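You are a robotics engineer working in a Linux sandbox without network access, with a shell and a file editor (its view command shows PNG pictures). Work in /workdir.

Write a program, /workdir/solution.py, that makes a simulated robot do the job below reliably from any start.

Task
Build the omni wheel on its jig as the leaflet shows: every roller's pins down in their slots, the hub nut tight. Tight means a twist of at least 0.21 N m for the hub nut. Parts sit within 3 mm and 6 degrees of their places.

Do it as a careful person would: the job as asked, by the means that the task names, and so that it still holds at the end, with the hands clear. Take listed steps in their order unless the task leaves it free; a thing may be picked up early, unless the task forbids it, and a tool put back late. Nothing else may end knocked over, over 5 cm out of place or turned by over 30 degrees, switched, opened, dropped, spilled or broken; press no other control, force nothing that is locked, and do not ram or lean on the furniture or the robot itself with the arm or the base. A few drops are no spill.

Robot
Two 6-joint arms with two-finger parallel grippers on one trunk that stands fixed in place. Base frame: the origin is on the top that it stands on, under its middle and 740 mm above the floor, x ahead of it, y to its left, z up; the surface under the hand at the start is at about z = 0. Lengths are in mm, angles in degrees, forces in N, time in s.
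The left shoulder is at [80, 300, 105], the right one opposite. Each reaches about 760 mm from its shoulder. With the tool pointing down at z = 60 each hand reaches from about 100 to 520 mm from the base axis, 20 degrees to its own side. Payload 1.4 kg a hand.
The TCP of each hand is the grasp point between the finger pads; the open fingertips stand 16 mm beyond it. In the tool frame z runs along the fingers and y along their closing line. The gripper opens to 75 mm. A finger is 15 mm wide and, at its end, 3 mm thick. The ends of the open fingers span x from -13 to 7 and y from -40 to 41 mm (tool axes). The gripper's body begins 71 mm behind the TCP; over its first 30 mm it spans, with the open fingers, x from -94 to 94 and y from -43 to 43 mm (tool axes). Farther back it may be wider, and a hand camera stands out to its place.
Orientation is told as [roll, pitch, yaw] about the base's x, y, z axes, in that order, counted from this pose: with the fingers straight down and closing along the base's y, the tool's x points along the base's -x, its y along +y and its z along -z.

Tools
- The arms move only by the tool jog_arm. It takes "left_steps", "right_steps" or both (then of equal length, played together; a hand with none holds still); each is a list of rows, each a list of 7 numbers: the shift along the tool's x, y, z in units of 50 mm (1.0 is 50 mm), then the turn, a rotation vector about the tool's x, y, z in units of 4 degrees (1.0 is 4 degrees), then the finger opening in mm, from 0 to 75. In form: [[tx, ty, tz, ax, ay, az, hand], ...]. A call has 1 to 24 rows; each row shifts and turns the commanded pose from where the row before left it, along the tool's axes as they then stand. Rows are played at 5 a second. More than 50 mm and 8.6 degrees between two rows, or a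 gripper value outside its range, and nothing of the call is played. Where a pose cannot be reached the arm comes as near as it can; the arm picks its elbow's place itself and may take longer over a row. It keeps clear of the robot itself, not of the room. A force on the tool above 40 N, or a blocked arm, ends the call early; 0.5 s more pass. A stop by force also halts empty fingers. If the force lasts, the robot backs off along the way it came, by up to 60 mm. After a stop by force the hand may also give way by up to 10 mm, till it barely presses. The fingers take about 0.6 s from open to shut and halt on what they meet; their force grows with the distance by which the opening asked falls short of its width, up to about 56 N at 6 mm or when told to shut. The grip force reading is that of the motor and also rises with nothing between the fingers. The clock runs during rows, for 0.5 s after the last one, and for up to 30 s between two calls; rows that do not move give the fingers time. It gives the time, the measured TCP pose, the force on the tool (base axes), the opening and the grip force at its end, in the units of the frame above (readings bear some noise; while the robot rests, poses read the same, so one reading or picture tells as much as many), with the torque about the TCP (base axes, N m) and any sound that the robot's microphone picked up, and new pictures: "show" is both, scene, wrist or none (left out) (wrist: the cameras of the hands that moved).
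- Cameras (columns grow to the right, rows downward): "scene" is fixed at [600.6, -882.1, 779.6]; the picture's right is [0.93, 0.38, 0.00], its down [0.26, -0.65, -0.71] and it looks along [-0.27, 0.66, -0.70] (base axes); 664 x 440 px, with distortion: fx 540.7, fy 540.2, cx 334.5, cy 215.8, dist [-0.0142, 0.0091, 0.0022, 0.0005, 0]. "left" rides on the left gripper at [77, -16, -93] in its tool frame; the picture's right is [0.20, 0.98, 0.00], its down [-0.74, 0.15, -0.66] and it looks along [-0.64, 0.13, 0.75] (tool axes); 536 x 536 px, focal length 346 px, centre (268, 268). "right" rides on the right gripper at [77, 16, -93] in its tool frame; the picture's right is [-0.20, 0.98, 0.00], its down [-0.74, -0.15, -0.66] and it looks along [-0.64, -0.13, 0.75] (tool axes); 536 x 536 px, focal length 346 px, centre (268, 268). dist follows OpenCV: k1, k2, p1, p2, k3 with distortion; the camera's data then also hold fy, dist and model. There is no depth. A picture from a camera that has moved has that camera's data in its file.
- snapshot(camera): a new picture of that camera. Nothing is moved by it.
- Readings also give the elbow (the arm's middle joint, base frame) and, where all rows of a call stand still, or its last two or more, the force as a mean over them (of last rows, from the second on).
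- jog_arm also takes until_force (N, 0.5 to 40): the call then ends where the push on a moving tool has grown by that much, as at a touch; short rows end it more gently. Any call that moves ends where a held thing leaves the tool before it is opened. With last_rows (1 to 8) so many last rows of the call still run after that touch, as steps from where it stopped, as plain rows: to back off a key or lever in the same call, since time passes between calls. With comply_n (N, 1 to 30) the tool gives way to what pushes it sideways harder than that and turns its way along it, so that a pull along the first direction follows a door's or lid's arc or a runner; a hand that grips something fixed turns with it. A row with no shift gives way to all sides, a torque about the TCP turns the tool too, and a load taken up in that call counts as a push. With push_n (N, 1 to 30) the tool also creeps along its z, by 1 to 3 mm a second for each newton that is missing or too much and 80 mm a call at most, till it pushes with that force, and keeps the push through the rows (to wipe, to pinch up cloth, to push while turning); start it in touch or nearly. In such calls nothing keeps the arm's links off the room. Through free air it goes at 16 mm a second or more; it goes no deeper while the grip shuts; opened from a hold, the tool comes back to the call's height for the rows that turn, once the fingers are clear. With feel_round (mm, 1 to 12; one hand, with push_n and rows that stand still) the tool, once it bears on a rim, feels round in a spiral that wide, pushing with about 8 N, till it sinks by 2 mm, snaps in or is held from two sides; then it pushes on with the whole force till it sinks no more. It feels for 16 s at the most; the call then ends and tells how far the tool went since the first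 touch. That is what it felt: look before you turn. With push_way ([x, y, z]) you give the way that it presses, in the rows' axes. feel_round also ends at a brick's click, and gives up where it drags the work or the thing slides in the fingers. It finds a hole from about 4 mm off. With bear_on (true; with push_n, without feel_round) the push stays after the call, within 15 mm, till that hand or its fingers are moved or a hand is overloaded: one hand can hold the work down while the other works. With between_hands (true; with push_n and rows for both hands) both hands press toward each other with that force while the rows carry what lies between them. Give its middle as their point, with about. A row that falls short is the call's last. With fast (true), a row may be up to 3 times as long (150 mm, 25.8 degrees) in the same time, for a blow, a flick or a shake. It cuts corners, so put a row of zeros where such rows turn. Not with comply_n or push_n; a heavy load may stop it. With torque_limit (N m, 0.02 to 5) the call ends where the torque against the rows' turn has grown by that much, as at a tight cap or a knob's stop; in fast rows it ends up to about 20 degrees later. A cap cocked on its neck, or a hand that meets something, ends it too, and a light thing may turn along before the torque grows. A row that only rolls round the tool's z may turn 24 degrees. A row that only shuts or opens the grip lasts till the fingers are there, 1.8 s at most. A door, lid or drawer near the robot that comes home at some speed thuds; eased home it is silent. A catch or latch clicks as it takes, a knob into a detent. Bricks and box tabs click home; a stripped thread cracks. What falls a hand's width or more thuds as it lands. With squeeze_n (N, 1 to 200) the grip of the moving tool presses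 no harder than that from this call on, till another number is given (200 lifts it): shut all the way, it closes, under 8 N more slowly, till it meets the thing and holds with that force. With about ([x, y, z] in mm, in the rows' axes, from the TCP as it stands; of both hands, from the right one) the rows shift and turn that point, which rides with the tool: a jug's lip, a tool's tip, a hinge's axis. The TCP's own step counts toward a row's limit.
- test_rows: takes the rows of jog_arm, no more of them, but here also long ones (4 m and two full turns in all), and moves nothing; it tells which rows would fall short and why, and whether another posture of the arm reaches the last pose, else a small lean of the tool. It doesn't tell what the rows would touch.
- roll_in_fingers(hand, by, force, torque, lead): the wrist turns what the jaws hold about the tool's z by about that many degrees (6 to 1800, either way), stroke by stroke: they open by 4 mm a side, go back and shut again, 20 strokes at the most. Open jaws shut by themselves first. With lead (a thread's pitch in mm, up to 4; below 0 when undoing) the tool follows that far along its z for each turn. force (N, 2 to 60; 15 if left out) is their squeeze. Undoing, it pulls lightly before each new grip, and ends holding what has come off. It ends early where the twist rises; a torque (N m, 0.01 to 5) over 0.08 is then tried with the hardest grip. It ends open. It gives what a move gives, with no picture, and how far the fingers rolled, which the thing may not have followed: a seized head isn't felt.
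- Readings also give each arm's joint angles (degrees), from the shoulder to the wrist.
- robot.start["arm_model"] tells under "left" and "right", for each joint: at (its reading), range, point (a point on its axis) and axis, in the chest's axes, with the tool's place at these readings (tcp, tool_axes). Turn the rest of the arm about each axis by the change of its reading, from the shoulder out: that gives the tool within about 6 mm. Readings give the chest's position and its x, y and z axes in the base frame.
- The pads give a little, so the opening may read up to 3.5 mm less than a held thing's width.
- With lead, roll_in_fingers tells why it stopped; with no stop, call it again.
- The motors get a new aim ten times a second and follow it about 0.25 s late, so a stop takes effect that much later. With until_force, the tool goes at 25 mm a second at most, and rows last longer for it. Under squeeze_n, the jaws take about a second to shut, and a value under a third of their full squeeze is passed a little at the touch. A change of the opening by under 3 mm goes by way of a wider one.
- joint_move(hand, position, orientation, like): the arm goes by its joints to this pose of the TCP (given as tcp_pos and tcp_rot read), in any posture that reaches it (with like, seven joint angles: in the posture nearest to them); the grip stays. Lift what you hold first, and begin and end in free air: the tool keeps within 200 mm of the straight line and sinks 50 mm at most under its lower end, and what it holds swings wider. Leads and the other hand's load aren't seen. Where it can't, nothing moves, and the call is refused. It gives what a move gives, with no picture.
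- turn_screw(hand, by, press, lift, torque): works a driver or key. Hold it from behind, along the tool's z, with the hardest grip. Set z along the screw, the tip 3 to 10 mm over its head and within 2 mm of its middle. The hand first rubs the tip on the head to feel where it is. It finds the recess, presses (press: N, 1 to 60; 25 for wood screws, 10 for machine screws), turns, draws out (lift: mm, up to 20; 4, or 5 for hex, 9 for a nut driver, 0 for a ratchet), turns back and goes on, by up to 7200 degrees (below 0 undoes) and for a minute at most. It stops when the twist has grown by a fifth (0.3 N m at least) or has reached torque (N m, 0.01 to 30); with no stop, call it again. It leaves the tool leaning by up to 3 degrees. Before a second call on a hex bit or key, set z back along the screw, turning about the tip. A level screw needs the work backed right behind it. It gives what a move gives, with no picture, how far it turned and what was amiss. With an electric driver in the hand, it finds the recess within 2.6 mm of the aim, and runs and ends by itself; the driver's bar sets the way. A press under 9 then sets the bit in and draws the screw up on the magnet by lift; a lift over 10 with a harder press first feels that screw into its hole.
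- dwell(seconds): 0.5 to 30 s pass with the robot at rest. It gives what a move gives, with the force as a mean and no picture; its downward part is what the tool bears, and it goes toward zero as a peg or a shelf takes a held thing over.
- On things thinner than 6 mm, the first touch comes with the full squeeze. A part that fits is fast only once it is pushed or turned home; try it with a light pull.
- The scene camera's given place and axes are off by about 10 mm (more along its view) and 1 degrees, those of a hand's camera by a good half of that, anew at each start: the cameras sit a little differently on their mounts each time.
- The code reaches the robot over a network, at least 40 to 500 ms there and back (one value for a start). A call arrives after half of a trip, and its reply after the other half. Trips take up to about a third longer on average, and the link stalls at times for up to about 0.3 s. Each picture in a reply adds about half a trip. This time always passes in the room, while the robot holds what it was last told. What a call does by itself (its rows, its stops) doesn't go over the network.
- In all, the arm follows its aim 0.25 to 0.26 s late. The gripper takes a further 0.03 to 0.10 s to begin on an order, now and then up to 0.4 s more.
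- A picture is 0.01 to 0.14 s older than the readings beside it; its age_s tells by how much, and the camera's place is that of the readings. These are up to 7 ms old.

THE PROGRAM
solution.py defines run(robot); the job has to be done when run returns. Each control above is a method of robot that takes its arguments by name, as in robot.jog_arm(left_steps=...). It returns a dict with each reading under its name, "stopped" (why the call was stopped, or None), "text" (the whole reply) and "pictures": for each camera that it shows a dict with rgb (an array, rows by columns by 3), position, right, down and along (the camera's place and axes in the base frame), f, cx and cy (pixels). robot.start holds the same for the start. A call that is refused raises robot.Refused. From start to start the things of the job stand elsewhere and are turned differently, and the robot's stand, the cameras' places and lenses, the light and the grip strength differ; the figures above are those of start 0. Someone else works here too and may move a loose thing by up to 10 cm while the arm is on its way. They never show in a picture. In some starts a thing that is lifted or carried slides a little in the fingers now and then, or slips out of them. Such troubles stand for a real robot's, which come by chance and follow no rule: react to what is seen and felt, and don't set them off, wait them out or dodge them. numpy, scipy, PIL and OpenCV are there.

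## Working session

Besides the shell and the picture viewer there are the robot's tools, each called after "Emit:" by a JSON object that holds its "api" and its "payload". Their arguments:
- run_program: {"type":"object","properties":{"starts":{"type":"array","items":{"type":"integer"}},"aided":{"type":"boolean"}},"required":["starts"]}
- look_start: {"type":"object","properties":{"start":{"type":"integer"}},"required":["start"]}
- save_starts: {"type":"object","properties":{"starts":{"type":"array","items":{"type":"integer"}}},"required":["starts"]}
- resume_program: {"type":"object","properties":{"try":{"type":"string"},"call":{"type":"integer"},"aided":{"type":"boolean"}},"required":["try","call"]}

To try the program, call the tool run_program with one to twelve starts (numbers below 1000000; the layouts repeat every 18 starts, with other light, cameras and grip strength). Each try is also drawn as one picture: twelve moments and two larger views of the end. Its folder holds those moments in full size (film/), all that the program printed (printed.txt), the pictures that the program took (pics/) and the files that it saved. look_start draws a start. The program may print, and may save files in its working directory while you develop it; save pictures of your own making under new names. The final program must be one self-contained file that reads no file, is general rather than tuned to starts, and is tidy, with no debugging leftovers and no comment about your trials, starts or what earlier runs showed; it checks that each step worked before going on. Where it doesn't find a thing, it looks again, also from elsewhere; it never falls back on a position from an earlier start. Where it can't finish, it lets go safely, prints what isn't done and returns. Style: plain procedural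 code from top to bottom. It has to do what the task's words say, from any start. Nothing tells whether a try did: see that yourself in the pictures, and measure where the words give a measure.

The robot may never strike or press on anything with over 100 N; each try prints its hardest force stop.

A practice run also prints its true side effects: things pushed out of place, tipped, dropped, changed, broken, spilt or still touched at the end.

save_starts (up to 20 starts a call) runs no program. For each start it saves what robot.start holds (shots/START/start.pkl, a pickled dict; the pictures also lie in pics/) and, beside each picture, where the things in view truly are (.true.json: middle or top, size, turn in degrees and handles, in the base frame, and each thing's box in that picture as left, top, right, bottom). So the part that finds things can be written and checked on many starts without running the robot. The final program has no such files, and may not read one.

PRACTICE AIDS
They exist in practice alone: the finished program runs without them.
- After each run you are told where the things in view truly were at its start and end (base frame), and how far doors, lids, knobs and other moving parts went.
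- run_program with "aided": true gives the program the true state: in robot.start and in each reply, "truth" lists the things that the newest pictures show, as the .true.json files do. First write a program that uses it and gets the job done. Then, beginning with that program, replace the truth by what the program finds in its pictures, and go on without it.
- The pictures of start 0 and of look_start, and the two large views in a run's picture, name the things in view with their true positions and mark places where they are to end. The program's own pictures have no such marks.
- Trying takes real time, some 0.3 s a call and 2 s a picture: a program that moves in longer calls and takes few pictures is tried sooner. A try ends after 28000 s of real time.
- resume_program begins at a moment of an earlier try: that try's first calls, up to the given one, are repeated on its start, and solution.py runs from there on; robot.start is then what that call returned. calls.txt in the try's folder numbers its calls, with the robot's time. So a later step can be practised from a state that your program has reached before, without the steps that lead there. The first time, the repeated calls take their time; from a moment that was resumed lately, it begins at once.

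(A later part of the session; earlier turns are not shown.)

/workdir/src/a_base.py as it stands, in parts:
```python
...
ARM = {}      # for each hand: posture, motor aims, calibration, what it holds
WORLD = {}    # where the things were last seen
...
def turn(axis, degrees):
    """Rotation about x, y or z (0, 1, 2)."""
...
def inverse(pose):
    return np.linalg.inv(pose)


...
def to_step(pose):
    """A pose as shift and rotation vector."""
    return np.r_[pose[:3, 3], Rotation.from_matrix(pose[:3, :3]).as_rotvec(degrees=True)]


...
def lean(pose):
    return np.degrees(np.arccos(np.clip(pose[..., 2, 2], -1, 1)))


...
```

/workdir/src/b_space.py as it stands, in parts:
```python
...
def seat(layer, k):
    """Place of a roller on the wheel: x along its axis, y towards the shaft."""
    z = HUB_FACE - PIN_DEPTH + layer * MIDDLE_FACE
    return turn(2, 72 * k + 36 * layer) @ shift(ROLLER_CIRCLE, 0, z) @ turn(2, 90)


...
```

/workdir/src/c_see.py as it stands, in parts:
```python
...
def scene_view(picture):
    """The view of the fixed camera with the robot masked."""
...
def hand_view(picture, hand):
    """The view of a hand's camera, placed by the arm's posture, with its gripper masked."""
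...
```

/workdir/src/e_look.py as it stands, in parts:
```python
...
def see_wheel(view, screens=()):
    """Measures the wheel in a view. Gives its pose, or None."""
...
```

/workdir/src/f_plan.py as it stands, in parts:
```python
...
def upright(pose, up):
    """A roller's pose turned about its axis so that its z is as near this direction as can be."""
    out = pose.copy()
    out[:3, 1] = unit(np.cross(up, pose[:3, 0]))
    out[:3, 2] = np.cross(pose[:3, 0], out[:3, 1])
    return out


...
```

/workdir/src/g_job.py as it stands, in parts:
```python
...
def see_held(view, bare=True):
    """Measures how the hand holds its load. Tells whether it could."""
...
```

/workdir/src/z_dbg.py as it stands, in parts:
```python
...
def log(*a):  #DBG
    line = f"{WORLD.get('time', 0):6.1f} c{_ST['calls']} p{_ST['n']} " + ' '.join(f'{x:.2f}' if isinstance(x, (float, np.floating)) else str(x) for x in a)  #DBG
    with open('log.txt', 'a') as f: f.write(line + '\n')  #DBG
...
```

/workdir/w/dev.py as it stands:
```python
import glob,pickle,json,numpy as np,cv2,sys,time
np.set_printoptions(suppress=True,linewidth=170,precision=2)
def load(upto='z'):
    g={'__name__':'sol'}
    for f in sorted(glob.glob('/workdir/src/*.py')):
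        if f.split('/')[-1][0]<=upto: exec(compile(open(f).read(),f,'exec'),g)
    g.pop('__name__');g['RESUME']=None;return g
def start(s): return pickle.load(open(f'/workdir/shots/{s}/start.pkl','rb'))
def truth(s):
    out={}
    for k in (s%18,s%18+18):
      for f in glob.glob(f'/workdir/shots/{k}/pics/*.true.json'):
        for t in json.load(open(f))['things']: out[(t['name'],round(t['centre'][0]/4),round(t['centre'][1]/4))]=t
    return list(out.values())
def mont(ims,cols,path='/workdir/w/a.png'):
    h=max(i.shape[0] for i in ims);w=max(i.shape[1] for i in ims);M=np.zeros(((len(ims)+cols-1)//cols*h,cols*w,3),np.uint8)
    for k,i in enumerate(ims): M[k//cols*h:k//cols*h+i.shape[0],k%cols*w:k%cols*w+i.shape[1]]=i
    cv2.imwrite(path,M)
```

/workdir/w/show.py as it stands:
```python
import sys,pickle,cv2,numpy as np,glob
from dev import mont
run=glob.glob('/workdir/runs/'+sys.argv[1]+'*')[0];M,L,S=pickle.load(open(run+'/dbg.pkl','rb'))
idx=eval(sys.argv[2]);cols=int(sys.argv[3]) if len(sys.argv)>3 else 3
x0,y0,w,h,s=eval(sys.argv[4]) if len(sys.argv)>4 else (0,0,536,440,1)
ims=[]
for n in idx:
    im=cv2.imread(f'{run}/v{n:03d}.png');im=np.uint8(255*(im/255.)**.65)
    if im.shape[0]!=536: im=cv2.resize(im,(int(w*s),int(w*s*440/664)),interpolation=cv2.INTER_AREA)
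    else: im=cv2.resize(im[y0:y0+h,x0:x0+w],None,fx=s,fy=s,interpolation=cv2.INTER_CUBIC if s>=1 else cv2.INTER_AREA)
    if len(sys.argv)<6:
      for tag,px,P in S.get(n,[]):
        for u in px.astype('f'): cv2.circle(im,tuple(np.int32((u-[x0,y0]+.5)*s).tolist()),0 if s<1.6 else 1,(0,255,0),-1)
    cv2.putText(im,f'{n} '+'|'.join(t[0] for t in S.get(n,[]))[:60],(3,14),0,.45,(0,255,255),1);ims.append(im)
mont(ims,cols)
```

```bash
cd /workdir; grep -v travel runs/008_start0/log.txt | sed -n 8,100p | cut -c1-190
```

```text
  50.6 c27 p12 take roller [-1.4  0.7 17.7  0.3  0.4 -0.4] at [ 314.4 -258.3   14.2] [-0.0  0.0  1.0]
  56.3 c30 p12 take settled [ 0.1 -0.1 -0.8  0.1  0.4 -0.1]
  59.9 c33 p13 held 20.80 [-0.1 -0.3  1.5 -0.0  0.5  0.2]
  63.4 c35 p14    miss [-1.9 -1.4 20.8 -0.0 -0.8 -0.5] held True [-0.9 -0.3  8.6] wheel [ 422.2 -143.6    0.3    0.0   -0.1   27.7] [ 0.6  0.9 -0.5] 20.80
  65.5 c37 p15    miss [-1.4  0.8 12.4  0.0 -0.2  0.1] held True [-0.9 -0.3  8.6] wheel [ 421.8 -143.6    0.3   -0.1   -0.0   27.6] [-0.2  0.7 -0.5] 20.80
  68.6 c39 p16    miss [-0.1  0.4 12.1 -0.0 -0.2 -0.4] held True [-0.9 -0.3  8.6] wheel [ 422.0 -143.9    0.1    0.0   -0.0   27.6] [ 0.7  0.8 -0.1] 20.80
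  71.7 c41 p17    miss [-0.0  0.3 12.0 -0.0 -0.3 -0.2] held True [-0.9 -0.3  8.6] wheel [ 422.0 -143.3    0.1    0.1   -0.1   27.6] [-0.1  0.3 -0.7] 20.80
  74.8 c42 p17   sink 7 1
  74.8 c43 p18    miss [ 1.3 -0.1  4.7  0.0  1.0 -1.3] held True [-0.7 -0.2  8.1] wheel [ 421.8 -144.3    0.1    0.0   -0.0   28.6] [-0.9 -0.5 -0.8] 20.80
  78.0 c44 p18   sink 0 1
  78.0 c45 p19    miss [ 0.6 -0.3 -0.4  0.0  1.7 -0.4] held True [-0.7 -0.2  8.2] wheel [ 423.7 -144.7    1.3   -1.0   -2.3   28.9] [0.5 0.1 0.9] 20.80
  82.0 c48 p20 SEATED [-0.9  0.5 -2.0  0.0  0.1 -0.3] 1.00
  82.0 c48 p20 CHECKPOINT roller01 cpu 10
  82.0 c48 p20 PLAN roller 0.50 [ 282.4 -224.4   14.4] 0
  86.2 c50 p21 take roller [-0.9  3.3 46.1 -0.2  0.0  0.0] at [ 283.7 -225.5   13.5] [ 0.0 -0.0  1.0]
  88.8 c52 p22 take roller [-1.1  0.6 16.4  0.1  0.4 -0.3] at [ 282.9 -225.3   14.6] [-0.0  0.0  1.0]
  92.9 c54 p22 take settled [ 0.0  0.4 -1.4 -0.1  0.3 -0.1]
  96.9 c57 p23 held 21.00 [ 0.3 -0.3  1.8 -0.0  0.1  0.3]
 101.8 c59 p24    miss [ 1.0  3.4 21.5 -0.0 -0.9 -0.4] held True [-1.5 -0.4  8.5] wheel [ 423.5 -143.2    0.5   -0.1   -0.2   29.2] [ 1.8 -0.1  0.2] 21.00
 103.9 c61 p25    miss [ 0.8  1.6 11.4  0.0 -1.1  0.5] held True [-1.7 -0.4  8.7] wheel [ 423.2 -143.8    0.7   -0.2   -0.1   29.2] [-1.2 -0.5  0.5] 21.00
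 107.0 c63 p26    miss [-0.1  1.1 11.7  0.0 -1.0  0.1] held True [-1.7 -0.4  8.7] wheel [ 423.5 -144.2    0.5   -0.1   -0.2   29.1] [-0.3  0.7 -0.5] 21.00
 110.2 c65 p27    miss [-0.1  0.3 12.5 -0.0 -0.8 -0.2] held True [-1.6 -0.4  8.7] wheel [ 423.8 -144.0    0.5   -0.1   -0.2   29.1] [ 0.4 -0.3  0.5] 21.00
 113.2 c66 p27   sink 7 1
 113.2 c67 p28    miss [-0.1 -0.1  9.0 -0.0  0.9  0.1] held True [-1.5 -0.3  8.2] wheel [ 423.3 -144.0    0.3   -0.1   -0.1   28.4] [0.6 0.5 0.8] 21.00
 116.3 c68 p28   sink 0 1
 116.3 c69 p29    miss [ 0.5 -0.1  8.5 -0.0  1.4  1.1] held True [-1.4 -0.3  8.2] wheel [ 420.5 -145.5    2.2   -1.3    5.1   27.0] [0.8 1.5 1.6] 21.00
 119.6 c70 p29   sink 0 1.50
 119.6 c71 p30    miss [ 0.9 -2.8  5.2 -0.0  1.7  0.0] held True [-1.4 -0.3  8.1] wheel [ 423.7 -144.5    0.1   -0.1   -0.1   27.0] [-0.2  0.2  1.5] 21.00
 122.7 c72 p30   sink 0 2
 122.7 c73 p31    miss [ 0.9  0.1 -0.1  0.0  1.9 -0.0] held True [-1.3 -0.3  8.0] wheel [ 423.5 -144.6    0.2   -0.2   -0.0   26.9] [-3.3 -1.5 -1.1] 21.00
 127.3 c76 p32 SEATED [ 1.0 -0.1 -2.2  0.0 -0.1 -0.1] 1.00
 127.3 c76 p32 CHECKPOINT roller02 cpu 12
 127.3 c76 p32 PLAN roller 0.00 [ 510.7 -347.5   11.8] 1
 137.3 c79 p33 take roller [-1.8 -0.5 44.3 -0.5 -0.3  0.0] at [ 508.4 -348.5   12.7] [-0.0  0.0  1.0]
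 139.9 c81 p34 take roller [ 1.1 -0.4 18.7 -0.2 -0.1 -0.0] at [ 508.7 -347.8   13.2] [-0.0 -0.0  1.0]
 147.4 c85 p34 take settled [ 0.9 -0.4 -2.4  0.4  0.1 -0.0]
 151.2 c88 p35 held 20.90 [-1.8 -0.2  3.8  0.0  2.2 -0.4]
 156.1 c90 p36    miss [ 1.9 -1.1 21.8 -0.0 -0.1 -0.2] held True [ 0.6 -0.3  6.4] wheel [ 421.7 -142.4   -0.9   -0.1    0.0   26.8] [-1.0 -0.7  0.0] 20.90
 158.2 c92 p37    miss [-0.4 -1.0 12.6  0.0  0.1 -0.2] held True [ 0.6 -0.3  6.5] wheel [ 421.5 -142.6   -0.8   -0.1    0.0   26.8] [-1.2  0.7 -0.2] 20.90
 161.3 c94 p38    miss [ 0.1 -0.1 12.6 -0.0 -0.1 -0.1] held True [ 0.6 -0.2  6.4] wheel [ 421.8 -142.5   -0.7   -0.1   -0.1   26.8] [-0.4 -0.3  0.2] 20.90
 164.4 c95 p38   sink 7 1
 164.4 c96 p39    miss [ 0.5 -0.1  7.2  0.0 -1.5  0.5] held True [ 0.3 -0.3  7.0] wheel [ 421.8 -142.6   -1.0   -0.1   -0.0   26.5] [-0.1  0.2  0.8] 20.90
 167.6 c97 p39   sink 0 1
 167.6 c98 p40    miss [ 0.6 -0.0 -1.0  0.0 -0.4  0.3] held True [ 0.5 -0.3  6.7] wheel [ 421.9 -141.8   -0.5    0.8   -0.9   25.9] [ 0.2 -0.1  0.2] 20.90
 171.6 c101 p41 SEATED [ 1.1  0.0 -2.3 -0.0 -0.3  0.0] 1.00
 171.6 c101 p41 CHECKPOINT roller03 cpu 15
 171.6 c101 p41 PLAN roller 1.15 [ 219.1 -157.7   15.4] 1
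 176.4 c103 p42 take roller [-4.7 -1.0 46.4  0.0 -0.2 -0.1] at [ 220.9 -155.6   14.8] [ 0.0 -0.0  1.0]
 179.0 c105 p43 take roller [-0.9  0.3 18.1  0.0  0.5 -0.0] at [ 220.3 -156.0   15.6] [ 0.0 -0.0  1.0]
 183.0 c107 p43 take settled [-0.2 -0.1 -0.7 -0.5  0.3 -0.0]
 186.5 c110 p44 held 21.10 [-0.6 -0.2  1.8  0.0  1.3 -0.3]
 190.4 c112 p45    miss [-0.6  4.5 20.8  0.0 -0.0  0.1] held True [-0.8 -0.2  8.5] wheel [ 422.6 -145.5   -0.4   -0.1   -0.2   25.6] [-1.8 -1.0 -1.0] 21.10
 192.5 c114 p46    miss [ 0.7  1.8 12.7 -0.0 -0.5 -0.0] held True [-1.0 -0.2  8.7] wheel [ 422.3 -145.1   -0.6   -0.0   -0.1   25.7] [-0.6 -0.7 -0.8] 21.10
 195.7 c116 p47    miss [-0.5 -0.2 12.8 -0.0 -0.1 -0.4] held True [-1.0 -0.3  8.8] wheel [ 422.2 -144.3   -0.6    0.0   -0.1   25.7] [-1.2 -0.3 -0.6] 21.10
 198.8 c118 p48    miss [ 0.4 -0.0 12.9 -0.0 -0.2 -0.3] held True [-1.0 -0.3  8.8] wheel [ 422.3 -144.1   -0.5   -0.0   -0.2   25.8] [-1.1 -0.2 -1.0] 21.10
 201.9 c119 p48   sink 7 1
 201.9 c120 p49    miss [ 0.7 -0.1  4.7 -0.0  0.5  0.4] held True [-0.9 -0.2  8.6] wheel [ 421.6 -144.2   -0.6   -0.1   -0.1   25.5] [-1.0  0.0 -0.9] 21.10
 205.0 c121 p49   sink 0 1
 205.0 c122 p50    miss [ 0.7 -0.2 -0.7 -0.0  1.2  0.8] held True [-0.9 -0.2  8.6] wheel [ 421.7 -143.7   -0.7   -0.1   -0.1   24.5] [0.2 0.1 0.6] 21.10
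 208.9 c125 p51 SEATED [ 0.9 -0.4 -1.6  0.0  0.0  0.7] 1.00
 208.9 c125 p51 CHECKPOINT roller04 cpu 17
 208.9 c125 p51 PLAN roller 1.18 [ 188.4 -122.1   15.9] 0
 213.4 c127 p52 take roller [-1.9  0.6 48.1  0.2 -0.2 -0.4] at [ 189.9 -122.2   15.3] [ 0.0 -0.0  1.0]
 216.0 c129 p53 take roller [-1.2  1.0 18.6 -0.1  0.5 -0.2] at [ 189.0 -122.2   15.9] [ 0.0 -0.0  1.0]
 218.3 c130 p53 take settled [ 0.0  0.8 -1.2 -0.1  0.5 -0.3]
 221.7 c133 p54 held 20.80 [-0.5 -0.3  2.2 -0.0  0.1  0.1]
 225.2 c135 p55    miss [-1.6 -1.3 19.7 -0.0  0.5  0.2] held True [-0.7 -0.3  7.7] wheel [ 422.1 -143.4   -0.1    0.3   -0.2   24.2] [-0.8 -0.6 -0.9] 20.80
 227.3 c137 p56    miss [ 0.5 -0.6 15.3  0.0  0.0 -0.4] held True [-0.5 -0.3  7.5] wheel [ 421.8 -142.3    0.1    0.3   -0.2   24.4] [0.4 0.4 0.3] 20.80
 230.4 c139 p57    miss [ 0.7  0.1 14.9  0.0  0.0 -0.0] held True [-0.6 -0.3  7.6] wheel [ 421.8 -142.2   -0.1    0.3   -0.3   24.4] [0.9 0.3 1.2] 20.80
 233.5 c141 p58    miss [ 0.5  0.0 14.8  0.0  0.0 -0.4] held True [-0.6 -0.3  7.5] wheel [ 421.4 -141.7    0.1    0.3   -0.2   24.5] [0.9 0.0 0.9] 20.80
 236.6 c143 p59    miss [-0.5 -0.2 15.1  0.0  0.2 -0.3] held True [-0.6 -0.3  7.6] wheel [ 421.4 -141.7   -0.2    0.3   -0.2   24.5] [-1.1  0.0 -0.4] 20.80
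 239.8 c145 p60    miss [-0.1 -0.1 15.8  0.0  0.0 -0.4] held True [-0.7 -0.3  7.7] wheel [ 421.7 -141.8   -0.2    0.2   -0.2   24.6] [-0.5  0.3 -1.7] 20.80
 243.0 c146 p60   sink 7 1
 243.0 c147 p61    miss [ 1.0 -0.2  5.6  0.0  1.2 -0.9] held True [-0.6 -0.2  7.5] wheel [ 421.2 -141.9   -0.2    0.2   -0.2   25.4] [ 0.0  0.4 -0.6] 20.80
 246.1 c148 p61   sink 0 1
 246.1 c149 p62    miss [ 0.5 -0.4 -0.1  0.0  1.8 -0.4] held True [-0.7 -0.3  7.6] wheel [ 421.1 -142.0   -0.4    0.1   -0.0   25.4] [-0.1 -0.6 -0.7] 20.80
 250.1 c152 p63 SEATED [-0.6  0.4 -1.3  0.0 -0.3 -0.4] 1.00
 250.1 c152 p63 CHECKPOINT middle cpu 19
 260.4 c155 p64 PLAN middle 9.33 [311.6  -5.8   3.6] 0
 276.9 c163 p68 calib left [-0.0  0.2 -0.3  1.1 -0.0 -1.4  1.0  2.7  1.5] [[ 0.5 -0.4  4.3 -0.6  1.0 -0.0]
 [ 0.5  0.3  1.6 -1.1  0.2  0.5]
 [ 0.6 -0.8 -2.6 -0.7  1.3 -0.1]
 [-1.6  0.8 -3.5  0.2  2.5 -0.3]]
 281.9 c165 p69 take: not where it was
 281.9 c165 p69 CHECKPOINT middle cpu 21
 291.9 c169 p71 PLAN middle 9.48 [308.4  -1.7   4.0] 0
 297.1 c171 p72 take: not where it was
 297.1 c171 p72 CHECKPOINT middle cpu 23
 307.0 c175 p74 PLAN middle 9.48 [309.5  -0.3   3.6] 0
 312.2 c177 p75 take: not where it was
 312.2 c177 p75 CHECKPOINT middle cpu 24
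 320.7 c181 p77 PLAN middle 9.51 [304.7  -1.8   3.8] 0
 325.1 c183 p78 take: not where it was
```

```bash
cd /workdir; grep -v travel runs/008_start1/log.txt | sed -n 6,70p | cut -c1-190
```

```text
  61.3 c24 p9 PLAN roller 0.00 [ 315.4 -512.8   13.7] 3
  66.4 c26 p10 take roller [ 1.0 -0.8 42.6 -0.1  0.3  0.9] at [ 314.8 -511.1   15.7] [ 0.0 -0.0  1.0]
  69.4 c28 p11 take roller [ 0.2  1.0 20.4  0.3  0.3 -0.0] at [ 314.9 -510.9   15.7] [-0.0  0.0  1.0]
  74.5 c30 p11 take settled [-0.2  0.7 -0.2 -0.0  0.1 -0.0]
  78.8 c33 p12 held 20.80 [ 0.3 -0.1  1.0  0.0  0.8 -0.1]
  83.2 c35 p13    miss [ 3.2  3.9 22.0 -0.0  0.1  0.2] held True [-1.4 -0.2  9.2] wheel [ 355.4 -199.8   -0.8   -0.3    0.0   54.3] [-0.7 -0.1  0.7] 20.80
  86.0 c37 p14    miss [-0.4  0.1 13.7  0.0 -0.4  0.3] held True [-1.5 -0.2  9.4] wheel [ 355.7 -199.4   -0.7   -0.1   -0.1   54.3] [-0.5  0.3 -0.6] 20.80
  89.6 c38 p14   sink 7 1
  89.6 c39 p15    miss [-0.8  0.3  9.2 -0.0  1.3  0.3] held True [-1.4 -0.2  9.2] wheel [ 356.1 -196.7    0.7    2.8   -1.8   53.8] [ 0.7 -0.3  1.4] 20.80
  93.3 c40 p15   sink 0 1
  93.3 c41 p16    miss [-0.2 -0.1  8.5 -0.0  2.6  0.4] held True [-1.3 -0.2  9.1] wheel [ 355.8 -195.6    1.5    4.5   -2.6   53.4] [-0.1 -0.8  2.1] 20.80
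  97.2 c42 p16   sink 0 1.50
  97.2 c43 p17    miss [ 0.3 -0.4  7.9 -0.0  3.9  0.2] held True [-1.4 -0.2  9.1] wheel [ 355.9 -195.0    1.6    4.9   -3.1   53.3] [ 1.7 -0.8  4.6] 20.80
 101.0 c44 p17   sink 0 2
 101.0 c45 p18    miss [ 1.0 -0.7  6.9  0.0  4.3 -0.2] held True [-1.4 -0.2  9.1] wheel [ 355.2 -195.4    1.4    4.7   -2.3   53.5] [ 0.1 -0.6  3.1] 20.80
 101.0 c46 p19    miss [ 1.3 -0.6  6.8 -0.0  4.6  0.2] held True [-1.5 -0.2  9.2] wheel [ 355.5 -194.9    2.0    5.1   -3.2   53.5] [ 0.1 -0.6  3.1] 20.80
 105.0 c48 p20    miss [ 0.7 -2.1 11.8  0.0 -0.2  0.4] held True [-1.6 -0.3  9.6] wheel [ 355.3 -198.9   -0.8   -0.2   -0.1   52.7] [ 0.7 -0.3 -1.0] 20.80
 108.8 c50 p21    miss [-0.7 -0.2 14.0  0.0  0.2 -0.2] held True [-1.5 -0.3  9.4] wheel [ 355.3 -199.1   -0.8   -0.2   -0.0   52.7] [ 0.4  0.6 -0.5] 20.80
 112.5 c52 p22    miss [-0.8 -0.0 14.2 -0.0  0.1  0.1] held True [-1.5 -0.3  9.4] wheel [ 355.5 -199.1   -0.7   -0.2   -0.1   52.7] [-0.6  0.0 -0.4] 20.80
 116.1 c54 p23    miss [-0.6 -0.3 14.4  0.0  0.0 -0.3] held True [-1.5 -0.3  9.4] wheel [ 355.5 -199.5   -0.7   -0.2   -0.1   52.6] [-0.5  0.1 -0.3] 20.80
 119.8 c56 p24    miss [-0.2 -0.2 14.3  0.0 -0.1  0.1] held True [-1.5 -0.3  9.4] wheel [ 355.4 -199.5   -0.8   -0.1    0.0   52.6] [-1.1  0.2 -0.7] 20.80
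 123.5 c57 p24   sink 7 1
 123.5 c58 p25    miss [-0.3 -0.1  8.8 -0.0  1.8  0.3] held True [-1.4 -0.2  9.2] wheel [ 355.5 -197.4    0.4    2.4   -1.4   52.2] [-0.7  0.1  1.2] 20.80
 127.2 c59 p25   sink 0 1
 127.2 c60 p26    miss [ 0.2 -0.4  8.0  0.0  3.2 -0.1] held True [-1.4 -0.2  9.1] wheel [ 356.2 -196.7    0.9    2.8   -2.0   52.2] [ 1.4 -0.7  4.4] 20.80
 130.9 c61 p26   sink 0 1.50
 130.9 c62 p27    miss [ 0.8 -0.4  7.2  0.0  4.7 -0.0] held True [-1.4 -0.2  9.1] wheel [ 355.8 -197.2    0.7    2.8   -2.1   52.3] [ 0.5 -0.7  4.6] 20.80
 134.7 c63 p27   sink 0 2
 134.7 c64 p28    miss [ 1.4 -0.5  6.6  0.0  5.8 -0.2] held True [-1.4 -0.2  9.0] wheel [ 355.8 -196.6    1.0    3.1   -2.5   52.6] [ 0.6 -1.1  4.2] 20.80
 134.7 c65 p29    miss [ 1.9 -1.5  4.3 -0.0  5.4  0.3] held True [-1.4 -0.2  9.0] wheel [ 354.3 -198.9    0.3    0.3   -0.1   52.6] [ 0.6 -1.1  4.2] 20.80
 138.4 c67 p30    miss [ 0.4 -1.5 13.8 -0.0 -0.6 -0.1] held True [-1.8 -0.3  9.8] wheel [ 355.7 -198.7   -1.0   -0.3   -0.1   52.7] [ 1.1  0.5 -0.2] 20.80
 142.1 c69 p31    miss [ 0.6 -0.2 13.8  0.0 -0.7  0.2] held True [-1.8 -0.3  9.8] wheel [ 355.8 -199.0   -0.7   -0.2   -0.1   52.6] [-0.6 -0.1 -0.2] 20.80
 145.8 c71 p32    miss [-0.2  0.1 14.0 -0.0 -0.6 -0.1] held True [-1.8 -0.4  9.9] wheel [ 356.0 -199.6   -0.5   -0.2   -0.1   52.5] [-0.6  0.5 -0.6] 20.80
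 149.6 c72 p32   sink 7 1
 149.6 c73 p33    miss [-0.9 -0.0  9.0  0.0  2.0 -0.2] held True [-1.4 -0.2  9.2] wheel [ 356.1 -198.4   -0.1    1.1   -0.8   52.2] [-0.8  0.4  0.8] 20.80
 153.3 c74 p33   sink 0 1
 153.3 c75 p34    miss [-0.1 -0.4  7.9 -0.0  3.5  0.2] held True [-1.5 -0.2  9.2] wheel [ 356.3 -197.4    0.7    2.6   -1.8   52.1] [ 0.2 -0.1  4.6] 20.80
 157.0 c76 p34   sink 0 1.50
 157.0 c77 p35    miss [ 0.3 -0.4  7.5  0.0  5.2 -0.0] held True [-1.4 -0.2  9.1] wheel [ 356.1 -196.8    0.7    3.1   -2.3   52.4] [ 1.3 -0.5  4.0] 20.80
 160.7 c78 p35   sink 0 2
 160.7 c79 p36    miss [ 0.9 -0.5  6.4 -0.0  5.9  0.2] held True [-1.5 -0.2  9.1] wheel [ 355.3 -197.3    0.5    2.8   -1.5   52.6] [ 0.7 -1.7  3.2] 20.80
```

```bash
cd /workdir/w; python3 show.py 008_start1/ "[14,15,17,18,24,25,27,28]" 4 "(170,130,200,220,2.3)" x
```

```text
Traceback (most recent call last):
  File "/workdir/w/show.py", line 3, in <module>
    run=glob.glob('/workdir/runs/'+sys.argv[1]+'*')[0];M,L,S=pickle.load(open(run+'/dbg.pkl','rb'))
                                                                         ~~~~^^^^^^^^^^^^^^^^^^^^^
NotADirectoryError: [Errno 20] Not a directory: '/workdir/runs/008_start1/v008.png/dbg.pkl'
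```

View /workdir/w/a.png

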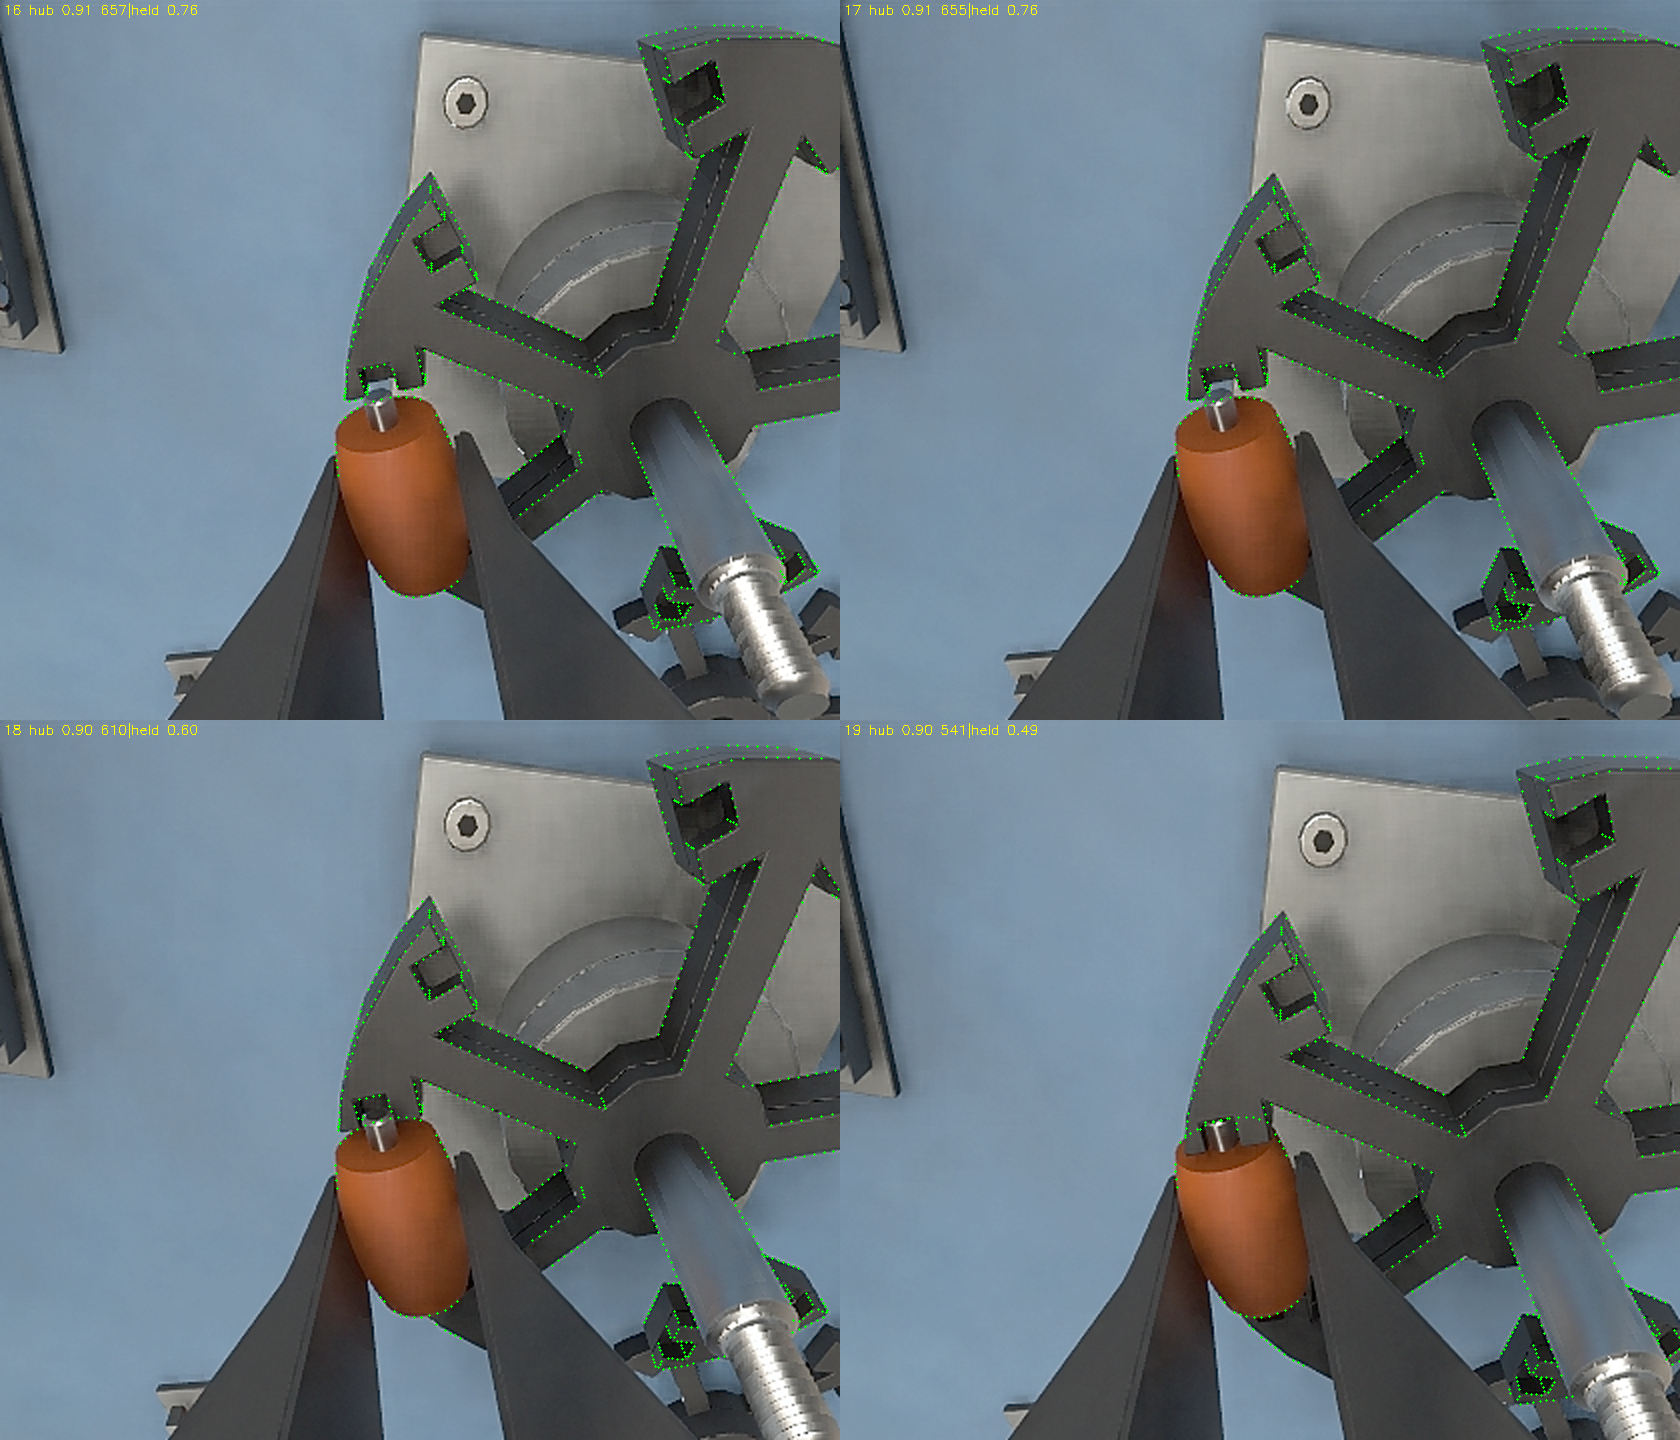

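```bash
cd /workdir/w; sed -i "s#glob.glob('/workdir/runs/'+sys.argv\[1\]+'\*')\[0\]#'/workdir/runs/'+sys.argv[1].replace(':','_start')#" show.py; python3 show.py 008:1 "[14,15,17,18,24,25,27,28]" 4 "(170,130,200,220,2.0)" x
```

```text
(no output)
```

View /workdir/w/a.png

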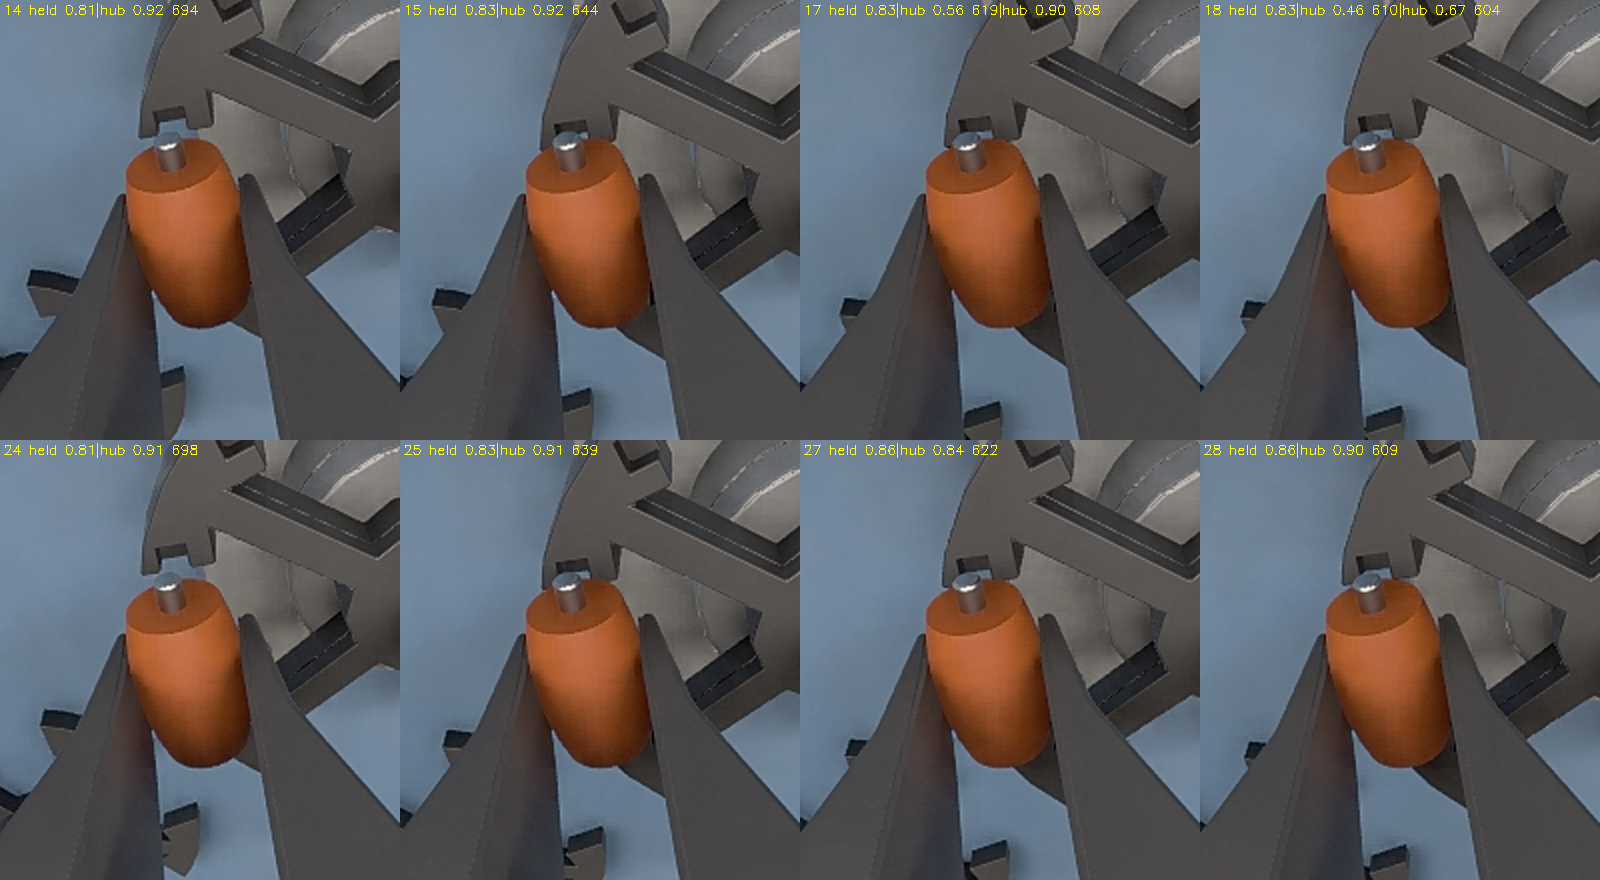

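```bash
cd /workdir/w; cat > rl.py <<'E'
from dev import *
import os;os.chdir('/tmp')
globals().update(g:=load())
def run_data(run):
    d='/workdir/runs/'+run.replace(':','_start');M,L,S=pickle.load(open(d+'/dbg.pkl','rb'));return d,{l[0]:l for l in L},S
def view_of(d,L,n):
    _,cam,pic,A,W=L[n];e=WORLD.get('edges',{});import copy
    ARM.clear();ARM.update(copy.deepcopy(A));WORLD.clear();WORLD.update(copy.deepcopy(W));WORLD['edges']=e
    pic=dict(pic,rgb=cv2.imread(f'{d}/v{n:03d}.png')[...,::-1].copy());g['_ST']['n']=n
    return scene_view(pic) if cam=='scene' else hand_view(pic,cam)
def nearest_slot(wheel,load,layer=0):
    c=[seat(layer,k)@turn(2,a) for k in range(5) for a in (0,180)]
    return min(c,key=lambda s:np.abs(to_step(inverse(wheel@s)@load)[[0,1,5]]).sum())
E
cat > t20.py <<'E'
from rl import *
import re
for run in ('008:0','008:1','008:3','008:11'):
    d,L,S=run_data(run);lines=open(d+'/log.txt').read().split('\n');prev=None;cnt=0
    for i,l in enumerate(lines):
        if 'CHECKPOINT middle' in l: break
        if ' sink ' in l:
            n=int(re.search(r' p(\d+) ',lines[i+1])[1]);o=''
            if 'sink 7' in l:
                v=view_of(d,L,n-1);w=see_wheel(v);see_held(v);H=ARM[v['hand']]['held']['pose'].copy();ld=v['tool']@H;sl=nearest_slot(w,ld);o=f"pre {to_step(inverse(w@sl)@upright(ld,w[:3,2]))[[0,1,2,4]].round(1)}"
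            elif 'sink 0 1' not in l or '1.5' in l[-5:]: continue
            v=view_of(d,L,n);w=see_wheel(v)
            if w is None: continue
            print(run,n,l.split('sink')[1][:3],o.ljust(30),to_step(inverse(w@sl)@upright(v['tool']@H,w[:3,2]))[[0,1,2,4,5]].round(1),'tilt',lean(w).round(1))
E
python3 t20.py
```

```text
008:0 18  7  pre [-0.0  0.3 12.0 -0.3]      [ 1.5 -0.2  4.3  0.4 -1.3] tilt 0.0
008:0 19  0                                 [ 0.8 -0.4 -0.8  1.2 -0.4] tilt 2.5
008:0 28  7  pre [-0.1  0.3 12.5 -0.8]      [-0.0 -0.2  8.6 -0.7  0.5] tilt 0.2
008:0 29  0                                 [ 0.7 -0.3  8.0 -0.2  1.7] tilt 5.2
008:0 39  7  pre [ 0.1 -0.1 12.6 -0.1]      [ 0.2 -0.1  7.7  0.4  0.1] tilt 0.1
008:0 40  0                                 [ 0.4  0.0 -0.8  1.5 -0.1] tilt 1.2
008:0 49  7  pre [ 0.4 -0.0 12.9 -0.2]      [ 0.7 -0.2  4.6  0.8  0.3] tilt 0.1
008:0 50  0                                 [ 0.8 -0.3 -0.9  1.6  0.7] tilt 0.2
008:0 61  7  pre [-0.1 -0.1 15.8  0.0]      [ 1.1 -0.2  5.5  1.3 -1.2] tilt 0.2
008:0 62  0                                 [ 0.5 -0.4 -0.2  2.0 -0.6] tilt 0.1
008:1 15  7  pre [-0.4  0.1 13.7 -0.4]      [-0.7  0.3  9.0  1.2  0.4] tilt 3.1
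008:1 16  0                                 [-0.0 -0.2  8.2  2.2  0.6] tilt 5.1
008:1 25  7  pre [-0.2 -0.2 14.3 -0.1]      [-0.2 -0.2  8.5  1.6  0.3] tilt 2.7
008:1 26  0                                 [ 0.3 -0.5  7.8  2.9 -0.1] tilt 3.4
008:1 33  7  pre [-0.2  0.1 14.0 -0.6]      [-0.5 -0.2  8.4  0.8  0.1] tilt 1.4
008:1 34  0                                 [ 0.3 -0.6  7.2  2.2  0.5] tilt 3.1
008:3 16  7  pre [ 0.3 -0.1 12.2 -0.1]      [ 0.2 -0.0  5.6  0.8  0.6] tilt 0.2
008:3 17  0                                 [ 0.3  0.3 -0.1  1.9  1.0] tilt 2.7
008:3 27  7  pre [-0.2 -0.4 12.7 -1.0]      [ 1.3 -0.5  6.1 -0.7 -1.1] tilt 0.2
008:3 28  0                                 [ 0.6  0.1  0.7 -0.0 -0.4] tilt 0.2
008:3 35  7  pre [ 0.0 -0.2 14.4 -0.3]      [-0.1  0.4  9.1  0.1  0.6] tilt 2.2
008:3 36  0                                 [-0.1  0.4  8.9  0.4  0.3] tilt 5.7
008:3 42  7  pre [-0.0  0.2 15.0 -0.6]      [ 0.2  0.4  9.4 -0.4  0.3] tilt 1.6
008:3 43  0                                 [ 0.7 -0.9  3.1  0.1  0.8] tilt 0.5
008:3 55  7  pre [-0.4  1.5 10.0 -0.9]      [-0.1  1.6  7.5 -1.3  0.4] tilt 0.4
008:3 56  0                                 [-0.0  0.3  1.0 -0.8  0.5] tilt 1.3
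008:3 67  7  pre [-0.6  0.3 14.7 -2.7]      [ 0.2  0.4 10.5 -0.5 -0.4] tilt 0.2
008:3 68  7  pre [ 0.2  0.4 10.5 -0.5]      [ 0.7 -0.2  7.6 -0.4 -0.7] tilt 0.2
008:3 69  0                                 [0.3 0.4 0.2 0.5 0.0] tilt 0.3
008:11 16  7  pre [-0.2 -0.1 14.6 -0.2]      [0.3 0.1 9.3 0.8 0.8] tilt 2.0
008:11 17  0                                 [ 0.7 -0.3 -1.0  2.0  0.5] tilt 0.3
008:11 27  7  pre [-0.2 -0.2 15.0  1.4]      [ 0.3 -0.5  9.2  2.1 -0.9] tilt 0.3
008:11 28  0                                 [ 0.3 -0.3 -0.2  3.4 -0.8] tilt 0.4
008:11 36  7  pre [ 0.0  0.4 13.9 -0.3]      [-0.2 -0.0  9.4 -0.1 -0.0] tilt 0.4
008:11 37  0                                 [-0.1  0.1  8.3 -0.1  0.8] tilt 3.4
008:11 47  7  pre [ 0.3 -0.3 13.4  2.2]      [ 0.5 -0.2  8.1  3.0  0.2] tilt 0.5
008:11 48  0                                 [ 0.7 -0.7  0.6  4.1  1.3] tilt 0.8
008:11 57  7  pre [ 0.0 -0.2 12.1 -0.6]      [ 1.0 -0.7  7.4 -0.1 -1.6] tilt 0.3
008:11 58  0                                 [ 0.6 -0.3 -0.9  1.0 -0.9] tilt 0.3
```

```bash
cd /workdir/w; cat > mv.py <<'E'
import sys,pickle,glob,numpy as np
np.set_printoptions(suppress=True,linewidth=200,precision=2,floatmode='fixed')
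allM=[]
for run in sorted(glob.glob('/workdir/runs/'+sys.argv[1]+'*')):
  M,L,S=pickle.load(open(run+'/dbg.pkl','rb'));allM+=[(run[-7:],)+m for m in M]
D=np.array([m[4]-m[3] for m in allM]);E=np.array([m[5]-m[4] for m in allM]);sh=np.array([m[6] is not None for m in allM]);key=np.array([m[0]+m[1][0] for m in allM])
for shake in (False,True):
  print('shake',shake,(sh==shake).sum())
  for j in range(6):
    o=f'j{j} '
    for lo,hi in ((-99,-6),(-6,-1.5),(-1.5,-.4),(-.4,-.06),(-.06,.06),(.06,.4),(.4,1.5),(1.5,6),(6,99)):
        k=(sh==shake)&(D[:,j]>lo)&(D[:,j]<=hi)&(np.abs(E).max(1)<3)
        o+=f'{np.median(E[k,j]):6.2f}±{1.48*np.median(np.abs(E[k,j]-np.median(E[k,j]))):.2f}({k.sum():3d})' if k.sum()>3 else ' '*16
    print(o)
for u in np.unique(key):
    o=u
    for j in range(6):
        k=(key==u)&~sh&(np.abs(D[:,j])>.3)&(np.abs(D[:,j])<6)
        o+=f' {np.median(E[k,j]*np.sign(D[k,j])):6.2f}' if k.sum()>3 else '      -'
    print(o)
E
python3 mv.py 008; python3 show.py 008:0 "[64,65,66,67,68,69,71,72]" 4 "(0,0,536,440,.8)"
```

```text
shake False 514
j0   0.11±0.25( 84)  0.16±0.36( 15)  0.10±0.20( 12)  0.05±0.12( 28)  0.01±0.14(188)  0.01±0.17( 29) -0.05±0.12( 14) -0.06±0.09( 36)  0.09±0.29( 86)
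j1  -0.17±0.37(124) -0.02±0.48( 22) -0.12±0.42( 58)  0.05±0.36( 30)  0.01±0.14( 33)  0.09±0.24( 23)  0.11±0.41( 60)  0.02±0.28( 38) -0.05±0.32(110)
j2   0.30±0.54( 89)  0.32±0.53( 73)  0.50±0.42( 13)  0.05±0.31(  5)  0.21±0.39(112)  0.15±0.47(  4)  0.09±0.51( 35)  0.05±0.30( 53)  0.24±0.61(114)
j3  -0.10±0.64( 71)  0.05±0.41(106) -0.14±0.44( 27) -0.24±0.54( 20) -0.10±0.30( 68) -0.06±0.44( 23) -0.14±0.51( 28) -0.24±0.41( 90) -0.25±0.44( 65)
j4   0.21±0.20( 24)  0.10±0.16( 42)  0.10±0.15( 41)  0.10±0.15( 59)  0.02±0.09(163)  0.04±0.20( 51)  0.06±0.18( 70) -0.09±0.11( 24) -0.07±0.20( 24)
j5   0.13±0.26( 92)  0.25±0.27( 20)  0.19±0.32( 20)  0.09±0.10( 60)  0.03±0.11(147)  0.07±0.28( 33)  0.04±0.21( 13)  0.50±0.32( 13)  0.05±0.31( 82)
shake True 179
j0                                                                   0.00±0.11(179)                                                                
j1                                  -0.31±0.36( 32)  0.15±0.26( 13)  0.00±0.03( 50)                 -0.14±0.37( 60) -0.66±0.44( 22)                
j2                                                                   0.07±0.39(179)                                                                
j3                                  -0.27±0.86( 38) -0.01±0.41( 91) -0.18±0.24( 21) -0.07±0.17( 28)                                                
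j4                                   0.10±0.14( 10)  0.10±0.13( 79)  0.06±0.13( 40)  0.02±0.16( 38)  0.16±0.14( 12)                                
j5                                   0.20±0.20( 18)  0.18±0.25( 67)  0.05±0.11( 26)  0.00±0.18( 54)  0.12±0.14( 14)                                
_start0l   0.08      -      -   0.10  -0.05      -
_start0r  -0.07   0.04  -0.11  -0.08  -0.07  -0.04
_start1l      -      -      -      -      -      -
_start1r      -   0.16  -0.16  -0.15  -0.02   0.07
_start3l  -0.09   0.08  -0.34  -0.11  -0.01  -0.16
_start3r  -0.20   0.14   0.05  -0.20  -0.06      -
start11l  -0.10   0.15  -0.27  -0.09  -0.06  -0.07
start11r  -0.08  -0.02  -0.04  -0.14  -0.11  -0.12
```

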